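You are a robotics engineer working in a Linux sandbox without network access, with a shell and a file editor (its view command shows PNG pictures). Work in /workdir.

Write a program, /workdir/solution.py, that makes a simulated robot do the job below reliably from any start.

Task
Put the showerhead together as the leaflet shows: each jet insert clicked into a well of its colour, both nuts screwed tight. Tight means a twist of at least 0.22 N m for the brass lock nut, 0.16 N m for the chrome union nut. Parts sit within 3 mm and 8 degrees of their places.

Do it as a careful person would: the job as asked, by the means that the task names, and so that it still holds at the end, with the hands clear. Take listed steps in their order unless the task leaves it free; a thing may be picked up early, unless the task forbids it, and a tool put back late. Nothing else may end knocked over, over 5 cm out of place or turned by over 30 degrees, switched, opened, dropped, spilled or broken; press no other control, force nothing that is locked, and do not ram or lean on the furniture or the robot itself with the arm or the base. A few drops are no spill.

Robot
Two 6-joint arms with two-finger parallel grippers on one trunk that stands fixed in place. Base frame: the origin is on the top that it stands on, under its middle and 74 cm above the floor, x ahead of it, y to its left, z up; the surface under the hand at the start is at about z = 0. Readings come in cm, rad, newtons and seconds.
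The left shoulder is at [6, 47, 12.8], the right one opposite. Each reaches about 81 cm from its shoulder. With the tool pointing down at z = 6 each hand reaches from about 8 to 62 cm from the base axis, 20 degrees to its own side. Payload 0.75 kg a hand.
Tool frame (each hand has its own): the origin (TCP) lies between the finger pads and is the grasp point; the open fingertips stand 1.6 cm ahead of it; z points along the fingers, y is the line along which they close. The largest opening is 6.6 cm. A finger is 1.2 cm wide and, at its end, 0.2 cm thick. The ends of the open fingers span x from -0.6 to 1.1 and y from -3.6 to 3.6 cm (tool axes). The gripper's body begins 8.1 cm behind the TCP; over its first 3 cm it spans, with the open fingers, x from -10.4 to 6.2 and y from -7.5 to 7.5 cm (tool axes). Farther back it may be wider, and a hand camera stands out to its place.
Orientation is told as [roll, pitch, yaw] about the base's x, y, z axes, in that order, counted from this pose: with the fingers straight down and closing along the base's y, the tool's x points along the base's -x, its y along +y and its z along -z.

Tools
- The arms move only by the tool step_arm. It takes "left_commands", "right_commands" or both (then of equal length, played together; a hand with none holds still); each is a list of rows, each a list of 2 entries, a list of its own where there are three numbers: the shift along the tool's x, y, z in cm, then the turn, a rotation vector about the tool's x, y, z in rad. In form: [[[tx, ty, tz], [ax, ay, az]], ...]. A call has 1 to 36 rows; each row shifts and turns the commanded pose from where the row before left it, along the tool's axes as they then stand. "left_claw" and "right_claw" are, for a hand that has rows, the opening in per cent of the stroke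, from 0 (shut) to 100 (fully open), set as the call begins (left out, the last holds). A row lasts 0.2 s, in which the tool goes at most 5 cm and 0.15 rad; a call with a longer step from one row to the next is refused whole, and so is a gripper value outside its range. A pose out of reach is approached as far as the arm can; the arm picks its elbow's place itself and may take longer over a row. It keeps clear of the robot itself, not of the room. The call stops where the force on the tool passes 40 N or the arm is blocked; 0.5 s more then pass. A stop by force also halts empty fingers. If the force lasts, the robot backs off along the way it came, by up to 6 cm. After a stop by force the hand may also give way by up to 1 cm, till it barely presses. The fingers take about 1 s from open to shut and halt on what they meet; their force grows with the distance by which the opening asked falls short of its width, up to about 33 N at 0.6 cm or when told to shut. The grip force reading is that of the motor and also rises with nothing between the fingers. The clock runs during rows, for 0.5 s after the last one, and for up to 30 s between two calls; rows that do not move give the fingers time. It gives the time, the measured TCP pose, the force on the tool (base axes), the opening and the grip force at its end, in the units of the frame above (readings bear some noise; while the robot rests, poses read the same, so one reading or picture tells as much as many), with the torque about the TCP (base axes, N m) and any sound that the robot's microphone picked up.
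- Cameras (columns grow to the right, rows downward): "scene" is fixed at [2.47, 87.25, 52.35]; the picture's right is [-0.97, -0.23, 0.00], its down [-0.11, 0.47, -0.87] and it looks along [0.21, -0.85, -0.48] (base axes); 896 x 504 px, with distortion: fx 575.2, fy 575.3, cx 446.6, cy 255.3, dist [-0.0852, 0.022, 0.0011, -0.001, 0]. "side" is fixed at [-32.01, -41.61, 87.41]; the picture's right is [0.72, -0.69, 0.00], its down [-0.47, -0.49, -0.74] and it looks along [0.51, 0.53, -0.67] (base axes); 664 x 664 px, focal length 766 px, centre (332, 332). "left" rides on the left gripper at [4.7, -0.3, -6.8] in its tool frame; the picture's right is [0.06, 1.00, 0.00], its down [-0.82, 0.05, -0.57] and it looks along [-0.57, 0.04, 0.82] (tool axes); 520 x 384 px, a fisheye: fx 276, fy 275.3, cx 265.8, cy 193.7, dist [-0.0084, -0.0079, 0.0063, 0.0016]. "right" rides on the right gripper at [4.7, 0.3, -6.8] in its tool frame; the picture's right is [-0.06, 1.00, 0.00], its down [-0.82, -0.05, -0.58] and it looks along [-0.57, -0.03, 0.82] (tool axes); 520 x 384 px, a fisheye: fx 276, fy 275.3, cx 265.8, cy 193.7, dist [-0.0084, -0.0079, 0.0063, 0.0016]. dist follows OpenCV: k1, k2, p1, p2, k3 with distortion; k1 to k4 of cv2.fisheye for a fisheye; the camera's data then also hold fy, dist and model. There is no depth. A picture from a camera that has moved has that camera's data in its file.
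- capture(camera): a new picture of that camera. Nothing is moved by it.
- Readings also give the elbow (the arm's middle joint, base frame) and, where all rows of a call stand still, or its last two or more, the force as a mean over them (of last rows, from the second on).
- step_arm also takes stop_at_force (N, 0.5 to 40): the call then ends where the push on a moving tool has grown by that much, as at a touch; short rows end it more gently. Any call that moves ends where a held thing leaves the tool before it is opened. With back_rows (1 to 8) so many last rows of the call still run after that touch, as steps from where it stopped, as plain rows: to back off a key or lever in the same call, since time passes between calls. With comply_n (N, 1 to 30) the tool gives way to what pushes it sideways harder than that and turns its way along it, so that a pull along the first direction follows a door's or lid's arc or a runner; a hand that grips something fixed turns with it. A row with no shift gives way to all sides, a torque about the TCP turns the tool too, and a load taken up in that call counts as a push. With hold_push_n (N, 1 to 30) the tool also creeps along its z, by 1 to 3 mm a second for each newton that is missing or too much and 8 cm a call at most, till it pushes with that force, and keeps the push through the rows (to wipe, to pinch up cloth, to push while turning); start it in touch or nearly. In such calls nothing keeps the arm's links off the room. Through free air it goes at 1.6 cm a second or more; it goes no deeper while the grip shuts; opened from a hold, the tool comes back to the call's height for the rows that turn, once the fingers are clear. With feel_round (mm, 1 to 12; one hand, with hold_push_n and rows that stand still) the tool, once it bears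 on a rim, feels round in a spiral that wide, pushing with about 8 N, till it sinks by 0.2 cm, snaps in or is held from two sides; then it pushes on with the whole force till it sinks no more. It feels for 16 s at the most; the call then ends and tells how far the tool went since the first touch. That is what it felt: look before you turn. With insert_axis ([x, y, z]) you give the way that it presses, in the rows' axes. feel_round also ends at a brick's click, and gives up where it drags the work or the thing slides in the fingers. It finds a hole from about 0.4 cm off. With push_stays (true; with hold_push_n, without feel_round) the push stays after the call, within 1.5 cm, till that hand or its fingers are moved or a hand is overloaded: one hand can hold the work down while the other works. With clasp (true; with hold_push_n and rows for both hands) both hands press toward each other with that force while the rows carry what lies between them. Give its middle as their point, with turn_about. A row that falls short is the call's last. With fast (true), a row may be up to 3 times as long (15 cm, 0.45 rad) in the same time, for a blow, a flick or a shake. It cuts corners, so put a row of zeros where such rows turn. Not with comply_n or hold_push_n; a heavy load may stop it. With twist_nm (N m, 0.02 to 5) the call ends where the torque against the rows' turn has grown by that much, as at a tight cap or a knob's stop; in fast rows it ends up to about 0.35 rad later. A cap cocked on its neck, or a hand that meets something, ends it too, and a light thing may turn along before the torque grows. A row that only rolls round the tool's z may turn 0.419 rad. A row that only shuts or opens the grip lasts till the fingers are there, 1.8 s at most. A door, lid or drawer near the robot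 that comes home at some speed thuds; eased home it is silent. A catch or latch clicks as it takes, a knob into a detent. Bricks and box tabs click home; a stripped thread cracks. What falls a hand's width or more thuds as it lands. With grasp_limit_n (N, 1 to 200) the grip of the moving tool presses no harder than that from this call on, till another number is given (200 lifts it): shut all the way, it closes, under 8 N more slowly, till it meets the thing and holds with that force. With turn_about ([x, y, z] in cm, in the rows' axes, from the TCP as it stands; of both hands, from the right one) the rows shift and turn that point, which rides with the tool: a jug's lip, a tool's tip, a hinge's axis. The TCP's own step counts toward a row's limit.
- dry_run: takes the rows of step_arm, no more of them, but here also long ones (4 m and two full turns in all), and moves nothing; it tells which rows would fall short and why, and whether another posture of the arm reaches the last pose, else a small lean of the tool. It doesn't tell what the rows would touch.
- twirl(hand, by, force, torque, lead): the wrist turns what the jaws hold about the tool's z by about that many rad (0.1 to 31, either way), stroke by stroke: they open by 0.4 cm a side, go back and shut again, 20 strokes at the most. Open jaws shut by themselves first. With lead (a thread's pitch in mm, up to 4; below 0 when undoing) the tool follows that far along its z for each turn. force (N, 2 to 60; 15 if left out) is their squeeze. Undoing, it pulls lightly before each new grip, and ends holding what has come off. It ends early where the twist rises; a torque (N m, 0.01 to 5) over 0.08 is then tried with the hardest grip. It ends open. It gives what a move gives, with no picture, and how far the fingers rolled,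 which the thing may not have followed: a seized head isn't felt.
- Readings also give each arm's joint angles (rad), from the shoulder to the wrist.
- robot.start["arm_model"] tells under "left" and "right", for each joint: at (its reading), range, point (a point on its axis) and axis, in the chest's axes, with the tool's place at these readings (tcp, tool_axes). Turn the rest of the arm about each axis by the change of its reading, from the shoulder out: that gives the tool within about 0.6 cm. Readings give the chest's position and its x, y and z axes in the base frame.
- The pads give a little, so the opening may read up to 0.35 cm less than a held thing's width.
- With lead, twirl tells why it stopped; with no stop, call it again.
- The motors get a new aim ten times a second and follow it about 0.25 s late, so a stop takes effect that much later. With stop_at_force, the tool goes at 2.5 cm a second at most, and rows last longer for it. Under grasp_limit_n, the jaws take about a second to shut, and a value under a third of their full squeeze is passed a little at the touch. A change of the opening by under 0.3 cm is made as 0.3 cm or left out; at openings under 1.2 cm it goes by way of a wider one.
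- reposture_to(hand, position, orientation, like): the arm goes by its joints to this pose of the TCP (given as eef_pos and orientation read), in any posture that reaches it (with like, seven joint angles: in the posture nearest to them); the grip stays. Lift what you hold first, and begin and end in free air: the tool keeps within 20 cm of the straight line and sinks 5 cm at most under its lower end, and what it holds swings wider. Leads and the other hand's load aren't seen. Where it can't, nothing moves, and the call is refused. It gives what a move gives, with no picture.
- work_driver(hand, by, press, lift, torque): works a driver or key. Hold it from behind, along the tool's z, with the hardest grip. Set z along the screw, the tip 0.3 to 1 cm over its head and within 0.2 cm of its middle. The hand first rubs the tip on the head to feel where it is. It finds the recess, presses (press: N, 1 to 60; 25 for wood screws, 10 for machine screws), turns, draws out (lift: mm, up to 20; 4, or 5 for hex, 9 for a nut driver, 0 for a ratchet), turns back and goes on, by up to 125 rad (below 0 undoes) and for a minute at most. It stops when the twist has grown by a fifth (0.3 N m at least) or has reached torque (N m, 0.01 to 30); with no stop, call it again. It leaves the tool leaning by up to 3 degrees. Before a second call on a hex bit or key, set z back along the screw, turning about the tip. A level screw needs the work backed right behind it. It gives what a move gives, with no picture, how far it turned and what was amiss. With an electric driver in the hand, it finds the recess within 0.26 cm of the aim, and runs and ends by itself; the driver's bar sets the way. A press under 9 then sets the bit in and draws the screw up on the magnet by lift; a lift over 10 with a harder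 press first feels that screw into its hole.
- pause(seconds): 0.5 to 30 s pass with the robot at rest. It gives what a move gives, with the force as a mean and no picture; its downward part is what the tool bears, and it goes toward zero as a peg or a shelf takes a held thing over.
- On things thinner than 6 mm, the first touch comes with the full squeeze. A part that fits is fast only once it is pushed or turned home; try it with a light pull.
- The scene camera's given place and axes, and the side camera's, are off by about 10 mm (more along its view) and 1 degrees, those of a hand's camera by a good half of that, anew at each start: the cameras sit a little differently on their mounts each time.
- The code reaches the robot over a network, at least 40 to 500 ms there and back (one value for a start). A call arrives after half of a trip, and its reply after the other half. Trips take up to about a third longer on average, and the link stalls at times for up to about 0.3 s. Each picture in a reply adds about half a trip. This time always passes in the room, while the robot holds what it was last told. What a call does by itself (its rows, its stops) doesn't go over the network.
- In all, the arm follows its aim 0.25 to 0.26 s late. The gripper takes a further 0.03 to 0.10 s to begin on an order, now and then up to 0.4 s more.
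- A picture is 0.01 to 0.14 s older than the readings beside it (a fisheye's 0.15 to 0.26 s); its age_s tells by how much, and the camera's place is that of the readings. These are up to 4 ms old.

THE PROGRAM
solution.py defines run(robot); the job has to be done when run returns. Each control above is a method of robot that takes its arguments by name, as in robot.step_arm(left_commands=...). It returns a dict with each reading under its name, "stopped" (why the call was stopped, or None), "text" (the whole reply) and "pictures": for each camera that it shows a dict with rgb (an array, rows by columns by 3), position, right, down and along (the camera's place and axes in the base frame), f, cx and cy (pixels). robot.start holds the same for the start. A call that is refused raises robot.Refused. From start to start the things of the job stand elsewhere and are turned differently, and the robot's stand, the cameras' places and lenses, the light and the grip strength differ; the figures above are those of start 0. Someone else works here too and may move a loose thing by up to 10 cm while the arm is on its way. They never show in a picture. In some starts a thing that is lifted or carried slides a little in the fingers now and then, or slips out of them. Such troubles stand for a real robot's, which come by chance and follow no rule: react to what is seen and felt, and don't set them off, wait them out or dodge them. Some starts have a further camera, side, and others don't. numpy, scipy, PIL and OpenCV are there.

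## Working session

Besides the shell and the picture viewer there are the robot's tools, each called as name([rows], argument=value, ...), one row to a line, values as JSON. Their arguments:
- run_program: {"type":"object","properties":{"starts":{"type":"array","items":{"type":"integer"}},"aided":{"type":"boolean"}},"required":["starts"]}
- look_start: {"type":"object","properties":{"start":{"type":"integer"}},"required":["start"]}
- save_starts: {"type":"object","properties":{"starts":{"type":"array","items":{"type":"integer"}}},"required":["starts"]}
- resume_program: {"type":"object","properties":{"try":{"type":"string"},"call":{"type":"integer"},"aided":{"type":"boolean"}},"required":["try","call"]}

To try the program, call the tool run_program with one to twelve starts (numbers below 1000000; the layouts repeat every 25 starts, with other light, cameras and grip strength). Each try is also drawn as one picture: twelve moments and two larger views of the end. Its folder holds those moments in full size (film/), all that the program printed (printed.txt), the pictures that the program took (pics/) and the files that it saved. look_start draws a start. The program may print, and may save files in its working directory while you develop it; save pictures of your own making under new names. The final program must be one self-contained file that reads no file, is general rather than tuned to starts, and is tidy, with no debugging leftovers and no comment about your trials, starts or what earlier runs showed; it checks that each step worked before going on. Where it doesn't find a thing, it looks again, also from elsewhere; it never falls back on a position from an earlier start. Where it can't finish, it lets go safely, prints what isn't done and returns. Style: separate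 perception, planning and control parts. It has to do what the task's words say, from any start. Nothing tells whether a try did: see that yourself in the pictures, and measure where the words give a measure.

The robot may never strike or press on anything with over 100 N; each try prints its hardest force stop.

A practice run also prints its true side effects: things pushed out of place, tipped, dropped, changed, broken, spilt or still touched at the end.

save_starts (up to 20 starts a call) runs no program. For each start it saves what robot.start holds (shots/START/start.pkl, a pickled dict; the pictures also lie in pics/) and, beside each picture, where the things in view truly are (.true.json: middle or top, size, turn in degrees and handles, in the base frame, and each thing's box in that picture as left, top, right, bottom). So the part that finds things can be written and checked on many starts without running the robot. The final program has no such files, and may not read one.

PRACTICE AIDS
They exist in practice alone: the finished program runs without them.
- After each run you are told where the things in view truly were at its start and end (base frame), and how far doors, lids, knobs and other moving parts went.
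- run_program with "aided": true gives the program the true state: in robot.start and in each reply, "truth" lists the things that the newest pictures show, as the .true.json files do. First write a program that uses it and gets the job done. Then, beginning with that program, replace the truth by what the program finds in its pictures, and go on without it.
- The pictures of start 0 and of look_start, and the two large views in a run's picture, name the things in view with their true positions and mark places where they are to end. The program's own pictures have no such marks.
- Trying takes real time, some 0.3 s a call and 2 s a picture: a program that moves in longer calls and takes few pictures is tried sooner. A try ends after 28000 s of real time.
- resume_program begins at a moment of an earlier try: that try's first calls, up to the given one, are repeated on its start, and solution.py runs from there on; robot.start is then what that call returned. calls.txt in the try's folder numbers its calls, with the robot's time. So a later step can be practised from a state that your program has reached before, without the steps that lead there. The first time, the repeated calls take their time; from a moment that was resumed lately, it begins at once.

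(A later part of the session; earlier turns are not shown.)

```bash
cd /workdir && for s in 207 205; do echo == $s; grep -n -A32 'INJECT insert' runs/035_start$s/out.txt | cut -c1-200; done; echo; grep -n -A30 'INJECT strainer' runs/035_start205/out.txt | cut -c1-200
```

```text
== 207
62:[183 t336]  INJECT insert
63-[188 t351]  shut ->  foot[30.48 12.78  6.19] F[-0.18  0.   -1.3 ] o0.0
64-green jet insert or orange jet insert: the green jet insert slipped out of the fingers
65-[193 t351]  sight -> <fit [31.64 13.67  1.17] t1.7 share0.19> err[ 1.77  0.87 -0.58] T26
66-[193 t351]  find -> NOT SEATED None
67-[197 t351]  sight -> <fit [31.92 13.67  0.82] t1.9 share0.29> err[ 2.05  0.85 -0.93] T26
68-[197 t351]  find -> NOT SEATED None
69-[202 t351]  sight -> <fit [31.97 13.81  0.96] t1.5 share0.21> err[ 2.05  1.   -0.79] T26
70-[202 t351]  find -> NOT SEATED None
71-[202 t351]  next_look -> (left, [29.21  9.99  1.  ]) missing 3
72-[205 t351]  next_look -> (left, [23.25 34.    1.  ]) missing 3
73-[207 t351]  next_look -> (left, [35.21  9.98  1.  ]) missing 3
74-[209 t351]  next_look -> (right, [ 23.15 -20.     1.  ]) missing 3
75-[214 t351]  next_look -> (right, [ 41.15 -20.03   1.  ]) missing 3
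76-[216 t351]  next_look -> (left, [41.27 45.97  1.  ]) missing 3
77-[221 t351]  next_look -> (left, [23.26 40.    1.  ]) missing 3
78-[223 t351]  next_look -> (left, [ 5.24 28.03  1.  ]) missing 3
79-[225 t351]  next_look -> (right, [  5.14 -25.97   1.  ]) missing 3
80-[230 t351]  next_look -> (right, [ 41.15 -20.03   1.  ]) missing 3
81-[233 t351]  next_look -> (right, [ 17.15 -19.99   1.  ]) missing 3
82-[235 t351]  next_look -> (left, [41.22 15.97  1.  ]) missing 3
83-[243 t351]  look_closely <green jet insert [29.93 12.78  2.88] t27 h-163 s0.86 d19 err[ 0.03 -0.02  0.18] T26>
84-[246 t351]   inspect -> <green jet insert [29.84 12.91  2.93] t28 h-149 s0.90 d16 err[-0.06  0.11  0.23] T26>
85-[246 t351]  take <green jet insert [ 21.27 -19.03   1.92] t0 h-133 s0.86 d27 err[-0.13 -0.03  0.02] T0><grasp c2.7 R slant-0 tilt0 yaw61>
86-[251 t351]   inspect -> <green jet insert [ 21.26 -19.09   1.95] t0 h-71 s0.97 d12 err[-0.14 -0.09  0.05] T0>
87-[255 t487]   shut ->  tip[ 21.21 -19.14   2.02] F[-0.66 -1.63  0.5 ] o2.24
88-[258 t487]   fit_held -> [ 0.21 -0.    2.62] sl0.0 => [ 0.2  -0.02  2.64] sl0.2 share0.85 err[-0.1  -0.05  0.05] T0
89-[258 t487]  put_down  foot[ 21.41 -18.95   4.5 ] F[-0.6  0.3 -2.1] o2.24
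90-[261 t487]   fit_held -> [ 0.2  -0.02  2.64] sl0.2 => [ 0.21 -0.02  2.63] sl0.2 share0.88 err[ 0.06 -0.1   0.12] T0
91-[264 t500]   lower -> None foot[23.19  0.96  1.  ] F[-0.09 -0.36  5.56] o2.24
92-[267 t505]  take <green jet insert [23.19  1.    1.96] t0 h0 s0.56 d38 err[-0.01  0.    0.06] T0><grasp c0.0 L slant-0 tilt0 yaw-70>
93-[272 t505]   inspect -> <green jet insert [23.29  1.    1.94] t0 h71 s0.95 d13 err[0.09 0.   0.04] T0>
94-[282 t534]   shut ->  tip[23.36  1.01  1.97] F[ 0.28 -0.82 -0.21] o2.24
== 205
14:[68 t150]  INJECT insert
15-[73 t170]  shut ->  foot[38.11 11.74  5.89] F[ 0.64 -0.56 -1.16] o0.0
16-green jet insert or orange jet insert: the green jet insert slipped out of the fingers
17-[78 t170]  sight -> <fit [38.18 10.27  1.74] t3.0 share0.17> err[-0.89 -0.87 -0.31] T0
18-[78 t170]  find -> NOT SEATED None
19-[82 t170]  sight -> <fit [38.64 10.01  2.  ] t3.5 share0.21> err[-0.4  -1.07 -0.05] T0
20-[82 t170]  find -> NOT SEATED None
21-[86 t170]  sight -> <fit [38.38 10.45  1.28] t4.5 share0.23> err[-0.66 -0.69 -0.77] T0
22-[86 t170]  find -> NOT SEATED None
23-[86 t170]  next_look -> (left, [35.06 10.18  0.88]) missing 3
24-[89 t170]  next_look -> (left, [22.97 28.13  0.88]) missing 3
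25-[91 t170]  next_look -> (left, [22.91 40.13  0.88]) missing 3
26-[93 t170]  next_look -> (right, [ 23.21 -19.87   0.88]) missing 3
27-[98 t170]  next_look -> (right, [ 41.21 -19.79   0.88]) missing 3
28-[100 t170]  next_look -> (right, [ 11.24 -25.93   0.88]) missing 3
29-[102 t170]  next_look -> (right, [ 5.12 -1.96  0.88]) missing 3
30-[102 t170]  next_look -> (left, [41.03 16.21  0.88]) missing 3
31-[107 t170]  next_look -> (left, [ 4.97 28.04  0.88]) missing 3
32-[109 t170]  next_look -> (left, [40.88 46.21  0.88]) missing 3
33-[111 t170]  next_look -> (left, [22.91 40.13  0.88]) missing 3
34-[114 t170]  next_look -> (left, [29.06 10.15  0.88]) missing 3
35-[119 t170]  take <orange jet insert [15.51 -0.61  0.88] t0 h-0 s0.91 d31 err[-0.09  0.09 -0.12] T0><grasp c0.0 L slant-0 tilt0 yaw-79>
36-[122 t170]   inspect -> <orange jet insert [15.41 -0.53  0.98] t0 h75 s0.93 d11 err[-0.19  0.17 -0.02] T0>
37-[126 t298]   shut ->  tip[15.36 -0.58  0.99] F[-0.4   3.13  0.31] o2.24
38-[129 t298]   fit_held -> [ 0.32 -0.    2.59] sl0.1 => [ 0.33 -0.02  2.58] sl0.2 share0.81 err[-0.13  0.16  0.03] T0
39-[129 t298]  put_on orange jet insert P[36.19 13.9   1.51]
40-[134 t298]   measure -> True [34.08 10.16 -0.04] yaw0.3
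41-[137 t298]   fit_held -> [ 0.33 -0.02  2.58] sl0.2 => [ 0.35 -0.02  2.55] sl0.4 share0.72 err[-0.09  0.26 -0.07] T0
42-[145 t343]   lower -> None foot[36.23 13.87  1.5 ] F[-1.56  1.74 12.14] o2.24
43-[146 t343]   fit_held -> [ 0.35 -0.02  2.55] sl0.4 => [ 0.32 -0.02  2.58] sl-0.0 share0.69 err[-0.16  0.13 -0.11] T0
44-[147 t346]   step -> heard: snap foot[36.22 13.9   1.37] F[ 3.77 -3.45 13.96] o2.24 snapped
45-[147 t346]   push -> 21.14 foot[36.22 13.9   1.37] F[ 3.77 -3.45 13.96] o2.24 snapped
46-[156 t346]  sight -> <fit [36.25 13.89  1.36] t2.2 share0.84> err[-0.08  0.21 -0.09] T0

213:[682 t1512]  INJECT strainer
214-red strainer: the left arm has no clear way
215-[682 t1512]  put_on red strainer P[34.14 10.22  9.22]
216-[685 t1512]   fit_held -> [ 0.19 -0.02  2.22] sl-0.5 => [ 0.18 -0.02  2.26] sl-0.7 share0.86 err[-0.08  0.15 -0.1 ] T1
217-[693 t1540]   lower -> None foot[34.17 10.15  9.23] F[-0.6   0.8  10.98] o1.2
218-[694 t1540]   fit_held -> [ 0.18 -0.02  2.26] sl-0.7 => [ 0.   -0.    2.38] sl-1.4 share0.56 err[-0.02  0.04 -0.22] T0
219-[703 t1540]  sight -> <fit [34.18 10.19  9.29] t0.6 share0.98> err[-0.13  0.19 -0.02] T0
220-[703 t1540]  measure -> True [34.14 10.22 -0.06] yaw0.3
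221-[703 t1540]  take <brass swivel [29.89 20.16  3.07] t0 h171 s0.76 d23 err[-0.11  0.16 -0.03] T0><grasp c0.0 L slant-0 tilt0 yaw-48>
222-[706 t1540]   inspect -> <brass swivel [29.84 20.2   3.13] t0 h-10 s0.74 d12 err[-0.16  0.2   0.03] T0>
223-[710 t1575]   shut ->  tip[29.79 20.27  3.46] F[-0.03  0.18  2.42] o1.44
224-[713 t1575]   fit_held -> [0.28 0.   4.24] sl0.0 => [ 0.21 -0.02  4.26] sl0.6 share0.91 err[-0.09  0.13 -0.08] T0
225-[713 t1575]  put_on brass swivel P[34.14 10.21  9.49]
226-[716 t1575]   fit_held -> [ 0.21 -0.02  4.26] sl0.6 => [0.21 0.02 4.23] sl0.4 share0.70 err[-0.12  0.12 -0.09] T1
227-[719 t1591]   settle -> [0.03 0.03 0.16]
228-[724 t1602]   lower -> None foot[34.2  10.11  9.52] F[-0.11 -0.06 11.25] o1.44
229-[725 t1602]   fit_held -> [0.21 0.02 4.23] sl0.4 => [ 0.26 -0.03  4.21] sl1.2 share0.76 err[-0.11  0.13 -0.07] T0
230-[734 t1602]  sight -> <fit [34.15 10.2   9.55] t0.7 share0.77> err[-0.13  0.19 -0.05] T0
231-[734 t1602]  measure -> True [34.15 10.2   0.01] yaw0.3
232-[734 t1602]  take <chrome union nut [22.38 48.58  1.58] t0 h-135 s0.81 d25 err[-0.12  0.18 -0.02] T0><grasp c4.0 L slant-20 tilt20 yaw-54>
233-[737 t1602]   inspect -> <chrome union nut [22.41 48.58  1.49] t0 h3 s0.75 d12 err[-0.09  0.18 -0.11] T0>
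234-[741 t1639]   shut ->  tip[22.38 48.73  1.18] F[ 1.21 -1.03  3.87] o3.67
235-[744 t1639]   fit_held -> [-0.21  0.    2.79] sl-19.9 => [-0.21 -0.02  2.76] sl-19.6 share0.64 err[-0.11  0.19 -0.11] T1
236-[744 t1639]  put_down  foot[22.5  48.58  3.39] F[ 0.7 -0.7 -2.7] o3.67
237-[747 t1639]   fit_held -> [-0.21 -0.02  2.76] sl-19.6 => [-0.16  0.01  2.76] sl-18.8 share0.64 err[-0.09  0.26 -0.12] T15
238-[752 t1661]   lower -> None foot[31.29 46.24  0.27] F[0.05 1.34 8.69] o3.67
239-[759 t1661]   inspect -> <chrome union nut [31.39 46.19  1.54] t0 h-15 s0.77 d16 err[-0.11  0.19 -0.06] T0>
240-[759 t1661]  take <chrome union nut [31.39 46.19  1.54] t0 h-15 s0.77 d16 err[-0.11  0.19 -0.06] T0><grasp c0.0 L slant-0 tilt0 yaw-2>
241-[762 t1661]   inspect -> <chrome union nut [31.37 46.2   1.55] t0 h22 s0.87 d11 err[-0.13  0.2  -0.05] T0>
242-[766 t1687]   shut ->  tip[31.26 46.16  0.99] F[-0.08 -0.17  1.89] o3.69
243-[769 t1687]   fit_held -> [0.31 0.01 2.75] sl0.0 => [ 0.09 -0.02  2.76] sl-2.1 share0.52 err[ 0.02  0.13 -0.11] T0
```

View /workdir/runs/035_start200/film.png

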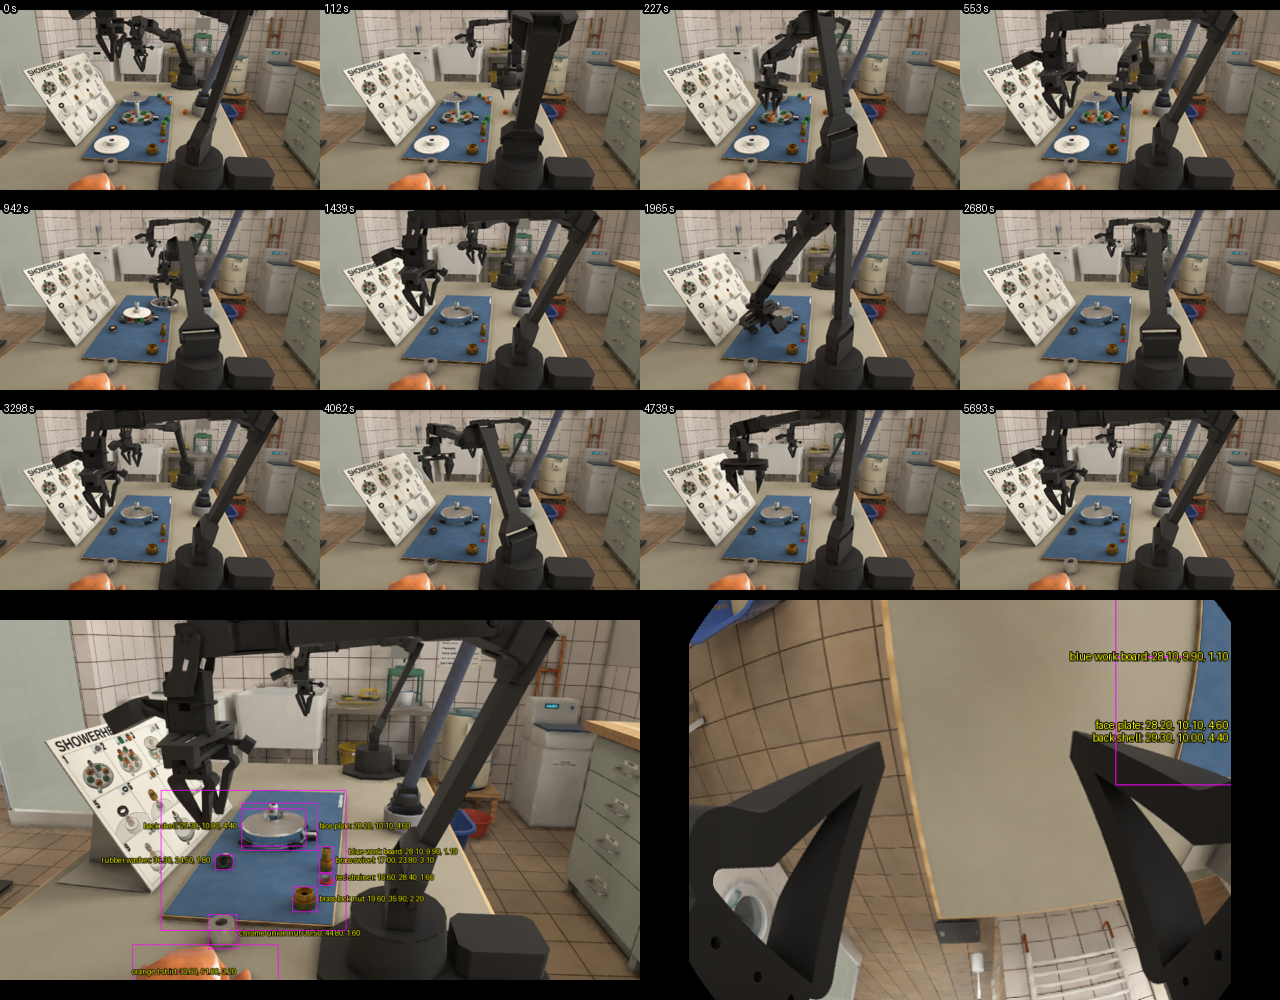

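```bash
cd /workdir && tail -32 runs/035_start207/out.txt | cut -c1-200; echo; ls runs/*/rec.pkl | tr '\n' ' '; echo; cat vw.py; cat lg.sh; cat x_washer.py x_cont.py
```

```text
[336 t628]   fit_held -> [ 1.16 -0.02  1.77] sl53.6 => [ 1.28 -0.01  1.71] sl55.8 share0.94 err[-0.   -0.05  0.11] T30
[340 t648]   lower -> None foot[23.06  0.58  1.57] F[-0.55 -2.46  7.61] o2.24
[347 t648]   inspect -> <orange jet insert [23.07  0.32  1.93] t0 h-97 s0.96 d18 err[-0.03  0.02  0.03] T0>
[347 t648]  take <orange jet insert [23.07  0.32  1.93] t0 h-97 s0.96 d18 err[-0.03  0.02  0.03] T0><grasp c0.0 L slant-0 tilt0 yaw-70>
[352 t648]   inspect -> <orange jet insert [23.15  0.34  1.95] t0 h-25 s0.98 d12 err[0.05 0.04 0.05] T0>
[360 t684]   shut ->  tip[23.18  0.4   1.94] F[ 0.59 -2.01 -0.3 ] o2.24 snapped
[363 t684]   fit_held -> [ 0.3  -0.    2.45] sl0.6 => [0.3  0.02 2.48] sl0.8 share0.90 err[ 0.08 -0.04  0.11] T1
[363 t684]  put_on orange jet insert P[36.27  6.33  1.65]
[366 t684]   fit_held -> [0.3  0.02 2.48] sl0.8 => [0.29 0.02 2.46] sl0.5 share0.85 err[0.06 0.04 0.15] T0
[374 t707]   lower -> None foot[36.41  6.21  1.67] F[-3.18  4.49  3.47] o2.24
[375 t707]   fit_held -> [0.29 0.02 2.46] sl0.5 => [0.3  0.02 2.48] sl1.0 share0.55 err[0.11 0.02 0.11] T0
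[376 t709]   step -> heard: snap foot[36.36  6.3   1.54] F[ 5.49 -7.1  14.95] o2.24 snapped
[376 t709]   push -> 17.0 foot[36.36  6.3   1.54] F[ 5.49 -7.1  14.95] o2.24 snapped
[385 t709]  sight -> <fit [36.3   6.25  1.53] t0.7 share0.92> err[-0.   -0.04  0.08] T0
[385 t709]  measure -> True [34.11  9.99  0.09] yaw0.4
[385 t709]  look_closely <green jet insert [29.84 12.91  2.93] t28 h-149 s0.90 d16 err[0.34 0.31 0.33] T18>
[388 t709]   inspect -> <green jet insert [29.56 12.72  2.77] t26 h-144 s0.72 d16 err[0.06 0.12 0.17] T18>
green jet insert: it cannot be taken where it lies
[388 t709]  look_closely <green jet insert [29.56 12.72  2.77] t26 h-144 s0.72 d16 err[0.06 0.12 0.17] T18>
[390 t709]   inspect -> <green jet insert [29.57 12.78  2.8 ] t28 h-138 s0.72 d16 err[0.07 0.18 0.2 ] T18>
green jet insert: it cannot be taken where it lies
[390 t709]  look_closely <green jet insert [29.57 12.78  2.8 ] t28 h-138 s0.72 d16 err[0.07 0.18 0.2 ] T18>
[392 t709]   inspect -> <green jet insert [29.48 12.59  2.79] t18 h-156 s0.71 d16 err[-0.02 -0.01  0.19] T18>
green jet insert: it cannot be taken where it lies
[392 t709]  look_closely <green jet insert [29.48 12.59  2.79] t18 h-156 s0.71 d16 err[-0.02 -0.01  0.19] T18>
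[394 t709]   inspect -> <green jet insert [29.59 12.75  2.83] t30 h-145 s0.71 d16 err[0.09 0.15 0.23] T18>
green jet insert: it cannot be taken where it lies
[394 t709]  look_closely <green jet insert [29.59 12.75  2.83] t30 h-145 s0.71 d16 err[0.09 0.15 0.23] T18>
[396 t709]   inspect -> <green jet insert [29.46 12.59  2.77] t18 h-153 s0.71 d16 err[-0.04 -0.01  0.17] T18>
green jet insert: it cannot be taken where it lies
Not mounted: green jet insert, spreader disc, back shell, rubber washer, brass lock nut, red strainer, brass swivel, chrome union nut
real 900 cpu 48

runs/008_start10/rec.pkl runs/008_start5/rec.pkl runs/009_start5/rec.pkl runs/010_start10/rec.pkl runs/011_start10/rec.pkl runs/012_start10/rec.pkl runs/013_start10/rec.pkl runs/014_start10/rec.pkl runs/015_start26/rec.pkl runs/015_start27/rec.pkl runs/015_start28/rec.pkl runs/015_start29/rec.pkl runs/015_start32/rec.pkl runs/015_start36/rec.pkl runs/015_start37/rec.pkl runs/015_start38/rec.pkl runs/015_start39/rec.pkl runs/015_start43/rec.pkl runs/015_start46/rec.pkl runs/015_start47/rec.pkl runs/016_start19/rec.pkl runs/016_start5/rec.pkl runs/017_start19/rec.pkl runs/018_start11/rec.pkl runs/018_start4/rec.pkl runs/019_start1/rec.pkl runs/020_start1/rec.pkl runs/021_start1/rec.pkl runs/022_start1/rec.pkl runs/023_start1/rec.pkl runs/024_start1/rec.pkl runs/025_start53/rec.pkl runs/025_start57/rec.pkl runs/025_start64/rec.pkl runs/025_start73/rec.pkl runs/027_start54/rec.pkl runs/027_start57/rec.pkl runs/027_start63/rec.pkl runs/027_start91/rec.pkl runs/028_start108/rec.pkl runs/028_start110/rec.pkl runs/028_start112/rec.pkl runs/028_start118/rec.pkl runs/028_start122/rec.pkl runs/034_start118/rec.pkl runs/034_start226/rec.pkl runs/034_start251/rec.pkl runs/034_start259/rec.pkl runs/034_start261/rec.pkl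 runs/035_start207/rec.pkl 
import sys; sys.path.insert(0,'/workdir')
import rec,mont,numpy as np,cv2
d=sys.argv[1];ns=[int(x) for x in sys.argv[2].split(',')]
L=rec.load('/workdir/runs/'+d)
ims=[]
for n in ns:
    while L[n][0]!='capture': n-=1
    r=rec.unpack(L[n][2]);im=list(r['pictures'].values())[0]['rgb'][:,:,::-1].copy()
    cv2.putText(im,str(n),(5,20),0,.7,(255,255,0),2);ims.append(im)
mont.mont(ims,'/workdir/v/a.png',int(sys.argv[3]) if len(sys.argv)>3 else 3,float(sys.argv[4]) if len(sys.argv)>4 else 1)
#!/bin/bash
# lg.sh run 'from-pattern' lines
awk -v pat="$2" '$0~pat{p=1} p' /workdir/runs/$1/out.txt | grep -v 'next_look' | sed 's/  */ /g; s/ snaps[0-9]*//' | cut -c1-${4:-170} | head -${3:-30}
import sys; sys.path.insert(0,'/workdir'); sys.dont_write_bytecode=True
import tracer,snapio,rec
from tracer import *
def T(tag):
    A.builder.look();t=[t for t in R[0].truth if t['name']=='rubber washer'];p=[t for t in R[0].truth if t['name']=='back shell']
    say('   TRUE',tag,t and (t[0]['centre'],t[0]['tilt'],t[0]['yaw']),'shell',p and p[0]['centre'],state(A.builder));return t[0]
def tips(height,yaw,shift=0):
    top=A.stack.target(WASHER,height)[:3,3]+shift;return frame(top-tool_axes(yaw)@FINGERTIP,tool_axes(yaw))
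def pushdown(yaw):
    a=A.builder;a.move(tips(9.8,yaw),SLOW,opening=2.4,rest=2);a.move(tips(9.1,yaw),CREEP);a.settle(apply(tips(9.1,yaw),FINGERTIP))
    for h in (8.7,8.4,8.1,7.7,7.3,7.1):
        a.move(tips(h,yaw),CREEP,rest=2);t=T(f'push {h}')
        if a.force[2]>12 or t['centre'][2]<7.1: break
    a.relax();a.move(tips(9.8,yaw),SLOW/2);return T('pushed')
def regrip(yaw,force):
    a=A.builder;a.move(tips(9.0,yaw),SLOW/2,opening=4.6,rest=3);a.move(tips(7.2,yaw),SLOW/2);a.move(tips(6.85,yaw),CREEP);a.settle(apply(tips(6.85,yaw),FINGERTIP))
    hold=inverse(a.pose)@A.stack.target(WASHER,6.7);a.shut(force);a.load=Load(WASHER,hold)
    p=a.pose
    for h in (.5,1.,1.5,2.,3.): a.move(shifted(p,h*UP),CREEP)
    A.check_hold(a);T('lifted')
def twist_on(yaw,shift,amp):
    a=A.builder;goal,foot=A.come_over(yaw,shift);a.settle(goal,foot,(.05,.2));T('over')
    for top,bottom in ((8.5,7.7),(7.7,6.75)):
        path=[]
        n=32 if top>8 else 16
        for k in range(1,n+1):
            q=a.model.readings_for(A.tool_over_place(top+(bottom-top)*k/n,yaw,shift),a.joints,slack=True)
            q[5]+=amp*2/np.pi*np.arcsin(np.sin(2*np.pi*k/16));path.append(q)
        a.follow(path,rest=1);t=T(f'down {bottom}')
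        if t['tilt']>15: return False
    return True
def main(robot):
    global A
    R[0]=robot;A=snapio.load(robot,'018_start1_369');a=A.builder;yaw=mounting_yaw(a.model,A.stack,WASHER)
    A.plate_in_doubt=False
    for x in A.arms: x.offsets=[]
    a.step([STILL]*2) if setattr(a,'reported',None) is None else 0
    a.look();a.look();a.shut(200)
    L=[(200,.4,0,0),(200,.4,.15,0),(200,.4,-.15,0),(200,.4,.1,.15),(200,0,.12,0),(200,0,-.12,0),(8,.4,.12,0),(8,.4,-.12,0),(200,.4,.22,0),(200,.4,-.22,0)]
    for k,(f,amp,dx,dy) in enumerate(L):
        say('=====',f,amp,dx,dy);ok=twist_on(yaw,dx*heading(yaw)+dy*heading(yaw+np.pi/2),amp);a.open(4.6);t=T('let go')
        if k+1==len(L): return
        if t['centre'][2]>7.1:
            A.lift(a,3.5);A.plate_in_doubt=True
            try: A.confirm(WASHER)
            except Trouble as e:
                A.fetch([WASHER]);a.shut(L[k+1][0])
        else: regrip(yaw,L[k+1][0])
        A.stack.measure(A.look_at_stack(11.3));A.go(a,a.model.readings_for(A.tool_over_place(9.6,yaw)))
run=rec.wrap(main)
import sys; sys.path.insert(0,'/workdir'); sys.dont_write_bytecode=True
import tracer,snapio,rec,sol
from tracer import *
def main(robot):
    R[0]=robot;A=snapio.load(robot,'018_start1_369');a=A.builder
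    A.plate_in_doubt=False
    for x in A.arms: x.offsets=[];x.step([STILL]*2);x.look()
    a.shut(200);GRIPS[STRAINER]=GRIPS[STRAINER]._replace(force=200)
    build(A);A.finish()
run=rec.wrap(main)
```

```bash
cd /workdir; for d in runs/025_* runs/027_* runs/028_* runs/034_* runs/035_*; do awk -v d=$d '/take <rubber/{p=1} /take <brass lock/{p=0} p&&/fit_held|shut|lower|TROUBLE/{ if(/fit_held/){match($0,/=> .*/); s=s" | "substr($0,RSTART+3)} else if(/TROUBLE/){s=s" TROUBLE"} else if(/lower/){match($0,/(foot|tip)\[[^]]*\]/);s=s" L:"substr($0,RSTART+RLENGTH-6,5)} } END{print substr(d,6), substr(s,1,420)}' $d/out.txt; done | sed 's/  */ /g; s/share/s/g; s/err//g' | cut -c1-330
```

```text
025_start52 | [0.27 0.02 1.59] sl-1.0 s0.69 [ 0.52 -0.5 -0. ] T0 | [0.25 0.02 1.61] sl-1.4 s0.65 [ 0.29 -0.38 -0.06] T1 L: 6.68 | [0.29 0.02 1.57] sl-2.5 s0.44 [ 0.34 -0.37 0.01] T1
025_start53 | [0.32 0.04 1.42] sl-1.4 s0.64 [ 0.18 -0.08 0.29] T0 | [0.26 0.05 1.6 ] sl-12.8 s0.50 [ 0.17 -0.01 0.07] T9 L: 6.95 | [0.26 0.06 1.48] sl-13.5 s0.39 [ 0.23 -0.02 0.14] T6
025_start54 | [0.19 0.01 1.43] sl-1.5 s0.68 [-0.45 -0.22 -0.01] T0 | [0.18 0.01 1.44] sl-1.6 s0.72 [-0.44 -0.26 -0.05] T1 L: 6.9 | [0.26 0.01 1.37] sl-1.9 s0.44 [-0.51 -0.21 0.05] T1
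025_start56 | [ 0.24 -0.01 1.6 ] sl-0.5 s0.67 [-0.25 0.08 -0.26] T0 | [ 0.22 -0.02 1.63] sl-0.8 s0.61 [-0.3 0.06 -0.15] T1 L: 6.56 | [ 0.35 -0.02 1.51] sl-2.4 s0.45 [-0.37 0.17 -0.15] T1
025_start57 
025_start61 | [0.09 0.01 1.65] sl-5.5 s0.60 [ 0.07 -0.34 -0.02] T1 | [0.09 0.01 1.67] sl-5.3 s0.48 [-0.04 -0.32 -0.11] T5 L: 6.76 | [0.29 0.01 1.41] sl-2.4 s0.45 [-0.14 -0.16 0.19] T4
025_start62 | [ 0.25 -0.01 1.5 ] sl-0.4 s0.66 [ 0.14 0.23 -0.08] T0 | [ 0.23 -0.01 1.54] sl-0.8 s0.62 [ 0.25 0.17 -0.06] T1 L: 6.77 | [ 0.31 -0.02 1.47] sl-1.6 s0.44 [0.13 0.25 0. ] T1
025_start63 | [0.25 0.01 1.64] sl-3.5 s0.65 [ 0.11 0.07 -0.03] T1 | [0.26 0.01 1.64] sl-3.5 s0.52 [ 0.2 0.12 -0.13] T3 L: 6.69 | [0.32 0.02 1.56] sl-3.2 s0.44 [ 0.09 0.17 -0.04] T2
025_start64 | [0.21 0.02 1.58] sl-4.1 s0.64 [-0.22 0.07 -0.24] T0 | [0.21 0.01 1.59] sl-4.0 s0.58 [-0.27 0.05 -0.1 ] T4 L: 6.77 | [0.25 0.02 1.55] sl-3.1 s0.38 [-0.31 0.06 -0.09] T4
025_start68 | [0.21 0. 1.45] sl-1.6 s0.64 [ 0.1 0.44 -0.12] T0 | [0.24 0. 1.43] sl-2.5 s0.56 [ 0.12 0.44 -0.05] T1 L: 6.84 | [ 0.28 -0. 1.4 ] sl-2.1 s0.57 [ 0.07 0.41 -0.06] T4
025_start72 | [ 0.22 -0.01 1.71] sl-1.4 s0.67 [ 0.35 -0.33 -0.05] T1 | [ 0.2 -0.01 1.76] sl-2.1 s0.55 [ 0.22 -0.18 -0.04] T3 L: 6.6 | [0.22 0.02 1.73] sl-1.7 s0.40 [ 0.27 -0.16 0. ] T0
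025_start73 | [0.29 0.01 1.91] sl-3.6 s0.66 [-0.33 0.22 -0.08] T1 | [0.3 0.01 1.92] sl-3.7 s0.63 [-0.35 0.2 -0.12] T3 L: 6.58 | [0.34 0.01 1.82] sl-5.1 s0.41 [-0.38 0.18 -0.06] T0
027_start53 TROUBLE | [0.21 0.04 1.53] sl-1.2 s0.61 [ 0.22 -0.14 0.15] T0 | [0.19 0.04 1.56] sl-1.4 s0.51 [ 0.16 -0.1 0.07] T1 L: 6.9 | [0.29 0.04 1.45] sl-2.2 s0.40 [0.12 0.04 0.18] T1
027_start54 | [0.08 0.02 1.62] sl-2.2 s0.74 [-0.49 -0.26 -0.05] T0 | [0.07 0.02 1.64] sl-2.7 s0.74 [-0.46 -0.29 -0.14] T2 L: 6.68 | [0.12 0.02 1.58] sl-3.6 s0.41 [-0.42 -0.26 -0.1 ] T2
027_start57 | [0.2 0.04 1.77] sl-1.0 s0.66 [ 0.21 -0.22 0.14] T0 | [0.19 0.04 1.8 ] sl-1.3 s0.60 [ 0.16 -0.25 0.06] T0 L: 6.7 | [0.29 0.02 1.69] sl-2.0 s0.44 [ 0.18 -0.17 0.07] T0
027_start63 TROUBLE | [0.3 0.02 1.55] sl-1.3 s0.57 [ 0.2 0.08 -0.08] T1 | [0.3 0.02 1.55] sl-1.5 s0.50 [ 0.25 0.01 -0.06] T2 L: 6.79 | [0.37 0.03 1.49] sl-2.3 s0.42 [ 0.2 0.17 -0.01] T2
027_start75 | [0.09 0. 1.39] sl-1.1 s0.59 [0.29 0.57 0.03] T1 | [ 0.07 -0. 1.43] sl-1.5 s0.66 [0.5 0.44 0.05] T1 L: 6.98 | [0.15 0. 1.35] sl-2.0 s0.41 [0.46 0.47 0.13] T1
027_start77 | [0.28 0.04 1.49] sl-1.6 s0.68 [ 0.44 -0.56 -0. ] T0 | [0.26 0.04 1.59] sl-8.9 s0.54 [ 0.27 -0.45 -0.13] T3 L: 6.75 | [0.28 0.03 1.54] sl-9.3 s0.45 [ 0.25 -0.44 -0.12] T5
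027_start80 | [ 0.22 -0. 1.7 ] sl0.1 s0.61 [-0.06 0.15 -0.12] T1 | [ 0.19 -0. 1.76] sl-0.4 s0.56 [-0.12 0.11 -0.12] T0 L: 6.54 | [ 0.26 -0. 1.67] sl-2.0 s0.30 [-0.18 0.15 -0.09] T0
027_start84 | [0.32 0.02 1.46] sl-1.6 s0.65 [-0.71 0.59 0.07] T0 | [0.29 0.02 1.5 ] sl-2.5 s0.69 [-0.5 0.43 -0.05] T3 L: 6.78 | [0.41 0.01 1.4 ] sl-4.2 s0.52 [-0.59 0.53 0.14] T2
027_start91 | [0.29 0.02 1.8 ] sl-0.8 s0.73 [-0.14 -0.05 0.01] T0 | [0.27 0.02 1.83] sl-1.2 s0.70 [-0.08 -0.08 -0.04] T1 L: 6.65 | [0.32 0.03 1.73] sl-3.3 s0.41 [-0.11 -0. 0.01] T0
027_start95 | [0.25 0.02 1.67] sl-0.4 s0.67 [-0.16 -0.05 -0. ] T0 | [0.23 0.02 1.7 ] sl-0.5 s0.60 [-0.12 -0.07 -0.02] T1 L: 6.66 | [0.27 0.02 1.66] sl-0.5 s0.32 [-0.14 -0.08 -0.03] T0
027_start96 | [0.27 0.02 1.54] sl-1.1 s0.57 [-0.22 0.18 0.1 ] T0 | [0.26 0.03 1.57] sl-1.5 s0.57 [-0.07 0.08 0.05] T1 L: 6.84 | [0.37 0.01 1.46] sl-1.8 s0.41 [-0.09 0.2 0.11] T1
027_start99 | [ 0.25 -0.01 1.53] sl-1.7 s0.61 [-0.11 0.82 -0.05] T0 | [ 0.22 -0.01 1.59] sl-2.7 s0.56 [0.21 0.75 0.01] T5 L: 6.71 | [ 0.33 -0.03 1.52] sl-3.7 s0.44 [0.14 0.71 0.03] T1
028_start101 | [0.14 0.01 1.41] sl-2.3 s0.62 [-0.29 0.19 0.13] T0 | [0.13 0.02 1.44] sl-3.3 s0.58 [-0.24 0.08 0.1 ] T2 L: 6.95 | [ 0.26 -0.01 1.31] sl-4.0 s0.44 [-0.26 0.18 0.27] T2
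028_start106 | [ 0.31 -0.02 1.58] sl-1.2 s0.71 [-0.24 0.15 -0.26] T0 | [ 0.3 -0.01 1.61] sl-1.6 s0.64 [-0.22 0.09 -0.19] T1 L: 6.61 | [ 0.37 -0.01 1.51] sl-2.2 s0.39 [-0.26 0.19 -0.14] T2
028_start108 | [0.26 0.02 1.77] sl-0.1 s0.66 [ 0.73 -0.06 -0.07] T1 | [0.24 0.02 1.81] sl-0.2 s0.65 [ 0.63 0.01 -0.04] T1 L: 6.67 | [ 0.33 -0.01 1.72] sl-0.3 s0.36 [ 0.59 0.02 -0.03] T0
028_start110 TROUBLE | [0.28 0.02 1.47] sl-1.1 s0.68 [-0.46 -0.07 0.1 ] T0 | [0.25 0.02 1.5 ] sl-1.5 s0.47 [-0.34 -0.13 0.03] T4 L: 6.88 | [0.36 0.02 1.39] sl-3.2 s0.44 [-0.43 0.02 0.17] T4
028_start111 | [0.21 0.01 1.45] sl-1.2 s0.68 [ 0.01 -0.13 0.03] T0 | [0.2 0.02 1.46] sl-1.5 s0.65 [-0.04 -0.19 -0.05] T1 L: 6.89 | [ 0.31 -0.01 1.36] sl-2.2 s0.47 [-0.21 -0.09 0.07] T1
028_start112 | [ 0.3 -0.02 1.64] sl-1.0 s0.76 [0.05 0.33 0.03] T0 | [ 0.29 -0.02 1.67] sl-2.1 s0.61 [0.05 0.22 0. ] T6 L: 6.71 | [ 0.35 -0.02 1.66] sl-3.2 s0.51 [ 0.09 0.3 -0.03] T0
028_start114 | [0.24 0.01 1.44] sl-1.5 s0.72 [-0.11 0.12 -0.13] T0 | [0.23 0.01 1.46] sl-1.8 s0.62 [-0.12 0.03 -0.14] T1 L: 6.79 | [0.29 0.01 1.39] sl-1.7 s0.41 [-0.14 0.14 -0.08] T1
028_start117 | [0.2 0.02 1.6 ] sl-4.1 s0.67 [ 0.18 0.08 -0.05] T1 | [0.18 0.02 1.56] sl-5.1 s0.66 [0.23 0.06 0. ] T0 L: 6.81 | [0.26 0.01 1.43] sl-5.8 s0.53 [0.11 0.11 0.13] T1
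028_start118 
028_start120 | [0.24 0.02 1.54] sl-1.3 s0.68 [-0.25 -0.02 0.01] T0 | [0.22 0.02 1.59] sl-1.7 s0.65 [-0.17 -0.12 -0.03] T1 L: 6.8 | [0.27 0.02 1.54] sl-2.5 s0.42 [-0.21 -0.09 -0.03] T1
028_start122 | [0.17 0.01 1.48] sl-1.1 s0.79 [ 0.46 -0.23 -0.12] T0 | [0.15 0.01 1.52] sl-1.3 s0.71 [ 0.27 -0.19 -0.08] T1 L: 6.75 | [0.14 0.02 1.51] sl-2.1 s0.42 [ 0.25 -0.14 -0.07] T1
028_start123 | [0.22 0.02 1.45] sl-0.9 s0.70 [-0.55 0.23 0.18] T1 | [0.19 0.02 1.5 ] sl-1.7 s0.64 [-0.4 0.2 -0. ] T4 L: 6.83 | [0.32 0.01 1.37] sl-3.3 s0.48 [-0.49 0.24 0.22] T3
034_start118 | [0.14 0.01 1.7 ] sl-1.0 s0.65 [-0.05 0.48 -0.12] T0 | [0.13 0.01 1.73] sl-1.1 s0.58 [ 0.08 0.5 -0.08] T1 L: 6.56 | [ 0.21 -0. 1.65] sl-2.8 s0.34 [-0.07 0.55 -0.1 ] T0
034_start215 | [0.2 0.02 1.41] sl-1.1 s0.57 [ 0.32 -0.51 0.06] T0 | [0.18 0.02 1.45] sl-1.2 s0.47 [ 0.2 -0.4 0.05] T1 L: 7. | [0.4 0.01 1.45] sl-1.6 s0.40 [ 0.07 -0.27 0.26] T0
034_start226 | [0.24 0.02 1.55] sl-1.2 s0.63 [-0.22 0.09 0.11] T0 | [0.23 0.02 1.57] sl-1.6 s0.54 [-0.18 0.06 0.05] T1 L: 6.84 | [0.33 0.01 1.46] sl-1.9 s0.47 [-0.25 0.11 0.09] T1
034_start228 | [0.24 0.04 1.54] sl-1.7 s0.66 [0.25 0.01 0.13] T0 | [0.22 0.04 1.57] sl-1.9 s0.59 [0.26 0.01 0.04] T1 L: 6.86 | [0.33 0.04 1.46] sl-2.6 s0.44 [0.18 0.05 0.13] T1
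034_start234 | [ 0.19 -0. 1.52] sl-1.2 s0.61 [-0.8 0.38 0.01] T0 | [ 0.17 -0.01 1.56] sl-1.2 s0.59 [-0.6 0.34 -0.06] T2 L: 6.81 | [ 0.23 -0. 1.5 ] sl-2.0 s0.40 [-0.61 0.34 0.02] T1
034_start243 | [ 0.37 -0.01 1.63] sl-0.3 s0.77 [ 0.01 0.39 -0.12] T0 | [ 0.35 -0.01 1.66] sl-0.7 s0.64 [ 0.13 0.33 -0.02] T1 L: 6.59 | [0.42 0. 1.57] sl-1.2 s0.38 [ 0.07 0.39 -0.04] T0
034_start249 | [ 0.18 -0.02 1.66] sl-0.6 s0.61 [-0.11 0.93 -0.23] T0 | [ 0.16 -0. 1.71] sl-0.8 s0.49 [ 0.26 0.72 -0.18] T1 L: 6.62 | [ 0.26 -0.03 1.61] sl-2.1 s0.38 [ 0.11 0.76 -0.03] T1
034_start251 | [0.29 0.02 1.89] sl-1.1 s0.58 [-0.18 -0.01 -0.01] T0 | [0.28 0.03 1.91] sl-1.4 s0.51 [-0.11 -0.02 -0.01] T1 L: 6.64 | [0.16 0.06 1.75] sl-1.9 s0.24 [ 0.04 -0.05 0.09] T0
034_start259 | [0.16 0.02 1.49] sl-1.5 s0.68 [-0.64 0.53 -0.02] T0 | [0.15 0.02 1.52] sl-1.8 s0.57 [-0.48 0.35 -0.05] T1 L: 6.81 | [0.25 0.01 1.43] sl-2.5 s0.42 [-0.48 0.41 -0.02] T1
034_start261 | [ 0.21 -0. 1.57] sl-0.5 s0.76 [-0.02 -0.23 -0. ] T1 | [0.21 0. 1.57] sl-0.8 s0.72 [-0.03 -0.2 -0.02] T1 L: 6.78 | [ 0.28 -0.01 1.47] sl-2.3 s0.41 [-0.08 -0.13 0.14] T1
034_start269 | [ 0.14 -0. 1.52] sl-0.8 s0.70 [ 0.16 -0.13 -0.01] T0 | [ 0.12 -0. 1.55] sl-1.0 s0.69 [ 0.01 -0.15 0. ] T1 L: 6.78 | [ 0.2 -0.01 1.48] sl-1.5 s0.46 [-0.07 -0.03 0.03] T1
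034_start270 | [0.24 0.02 1.5 ] sl-1.3 s0.76 [-0.04 -0.11 -0.03] T1 | [0.23 0.02 1.52] sl-1.4 s0.65 [-0.09 -0.08 -0.08] T2 L: 6.79 | [0.32 0.01 1.44] sl-1.6 s0.39 [-0.12 -0.05 0.04] T2
035_start200 TROUBLE | [0.21 0.01 1.52] sl-1.7 s0.58 [0.28 0.71 0.13] T0 | [0.08 0.02 1.79] sl-18.2 s0.51 [ 0.52 0.54 -0.09] T10 L: 6.68 | [ 0.27 -0.07 1.11] sl-18.2 s0.44 [0.44 0.46 0.65] T3 | [0.13 0. 1.54] sl-47.3 s0.40 [0.41 0.63 0.14] T3 L: 8.49 | [0.11 0.01 1.56] sl-47.5 s0.51 [0.41 0.58 0.11] T4 | [0.12 0.01 1.56] sl-47.6
035_start202 | [0.22 0.02 1.46] sl-0.7 s0.56 [ 0.44 -0.51 0.03] T0 | [0.19 0.02 1.5 ] sl-1.1 s0.52 [ 0.26 -0.47 0.05] T1 L: 6.91 | [0.31 0.01 1.4 ] sl-2.4 s0.43 [ 0.22 -0.37 0.07] T1
035_start205 | [ 0.29 -0.01 1.52] sl-0.8 s0.65 [-0.07 0.14 -0.12] T0 | [ 0.28 -0.01 1.54] sl-1.1 s0.59 [-0.15 0.18 -0.12] T1 L: 6.71 | [ 0.34 -0.01 1.48] sl-1.5 s0.41 [-0.11 0.22 -0.04] T1
035_start207 
```

```bash
cd /workdir && grep -A8 'take <rubber' runs/034_start226/out.txt | cut -c1-120; grep -A8 'take <rubber' runs/034_start259/out.txt | cut -c1-120
```

```text
[408 t926]  take <rubber washer [41.25 22.56  2.11] t0 h-25 s0.82 d31 err[-0.25  0.06  0.01] T0><grasp c0.0 L slant-0 ti
[411 t926]   inspect -> <rubber washer [41.23 22.62  2.12] t0 h-40 s0.69 d10 err[-0.27  0.12  0.02] T0>
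[419 t971]   shut ->  tip[41.17 22.7   1.84] F[ 2.08 -1.38  0.05] o3.17
[422 t971]   fit_held -> [0.25 0.   1.55] sl0.3 => [0.24 0.02 1.55] sl-1.2 share0.63 err[-0.22  0.09  0.11] T0
[422 t971]  put_on rubber washer P[34.02 10.23  6.81]
[425 t971]   fit_held -> [0.24 0.02 1.55] sl-1.2 => [0.23 0.02 1.57] sl-1.6 share0.54 err[-0.18  0.06  0.05] T1
[433 t999]   settle -> [ 0.01 -0.    0.12]
[439 t1028]   lower -> True foot[34.11 10.14  6.84] F[-0.25  0.74  6.28] o3.17
[440 t1028]   fit_held -> [0.23 0.02 1.57] sl-1.6 => [0.33 0.01 1.46] sl-1.9 share0.47 err[-0.25  0.11  0.09] T1
[456 t843]  take <rubber washer [40.93 22.99  2.06] t0 h-114 s0.82 d32 err[-0.57  0.49 -0.04] T0><grasp c0.0 L slant-0 t
[459 t843]   inspect -> <rubber washer [40.91 22.97  2.03] t0 h-37 s0.68 d11 err[-0.59  0.47 -0.07] T0>
[468 t880]   shut ->  tip[40.67 23.08  1.71] F[ 0.3  -0.16 -0.25] o3.19
[471 t880]   fit_held -> [0.19 0.   1.47] sl-0.1 => [0.16 0.02 1.49] sl-1.5 share0.68 err[-0.64  0.53 -0.02] T0
[471 t880]  put_on rubber washer P[33.9  10.29  6.74]
[474 t880]   fit_held -> [0.16 0.02 1.49] sl-1.5 => [0.15 0.02 1.52] sl-1.8 share0.57 err[-0.48  0.35 -0.05] T1
[482 t917]   lower -> True foot[33.97 10.26  6.81] F[-0.98  0.86 11.31] o3.19
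[483 t917]   fit_held -> [0.15 0.02 1.52] sl-1.8 => [0.25 0.01 1.43] sl-2.5 share0.42 err[-0.48  0.41 -0.02] T1
[492 t917]  sight -> <fit [33.92 10.23  6.64] t3.5 share0.66> err[-0.49  0.34 -0.09] T0
```

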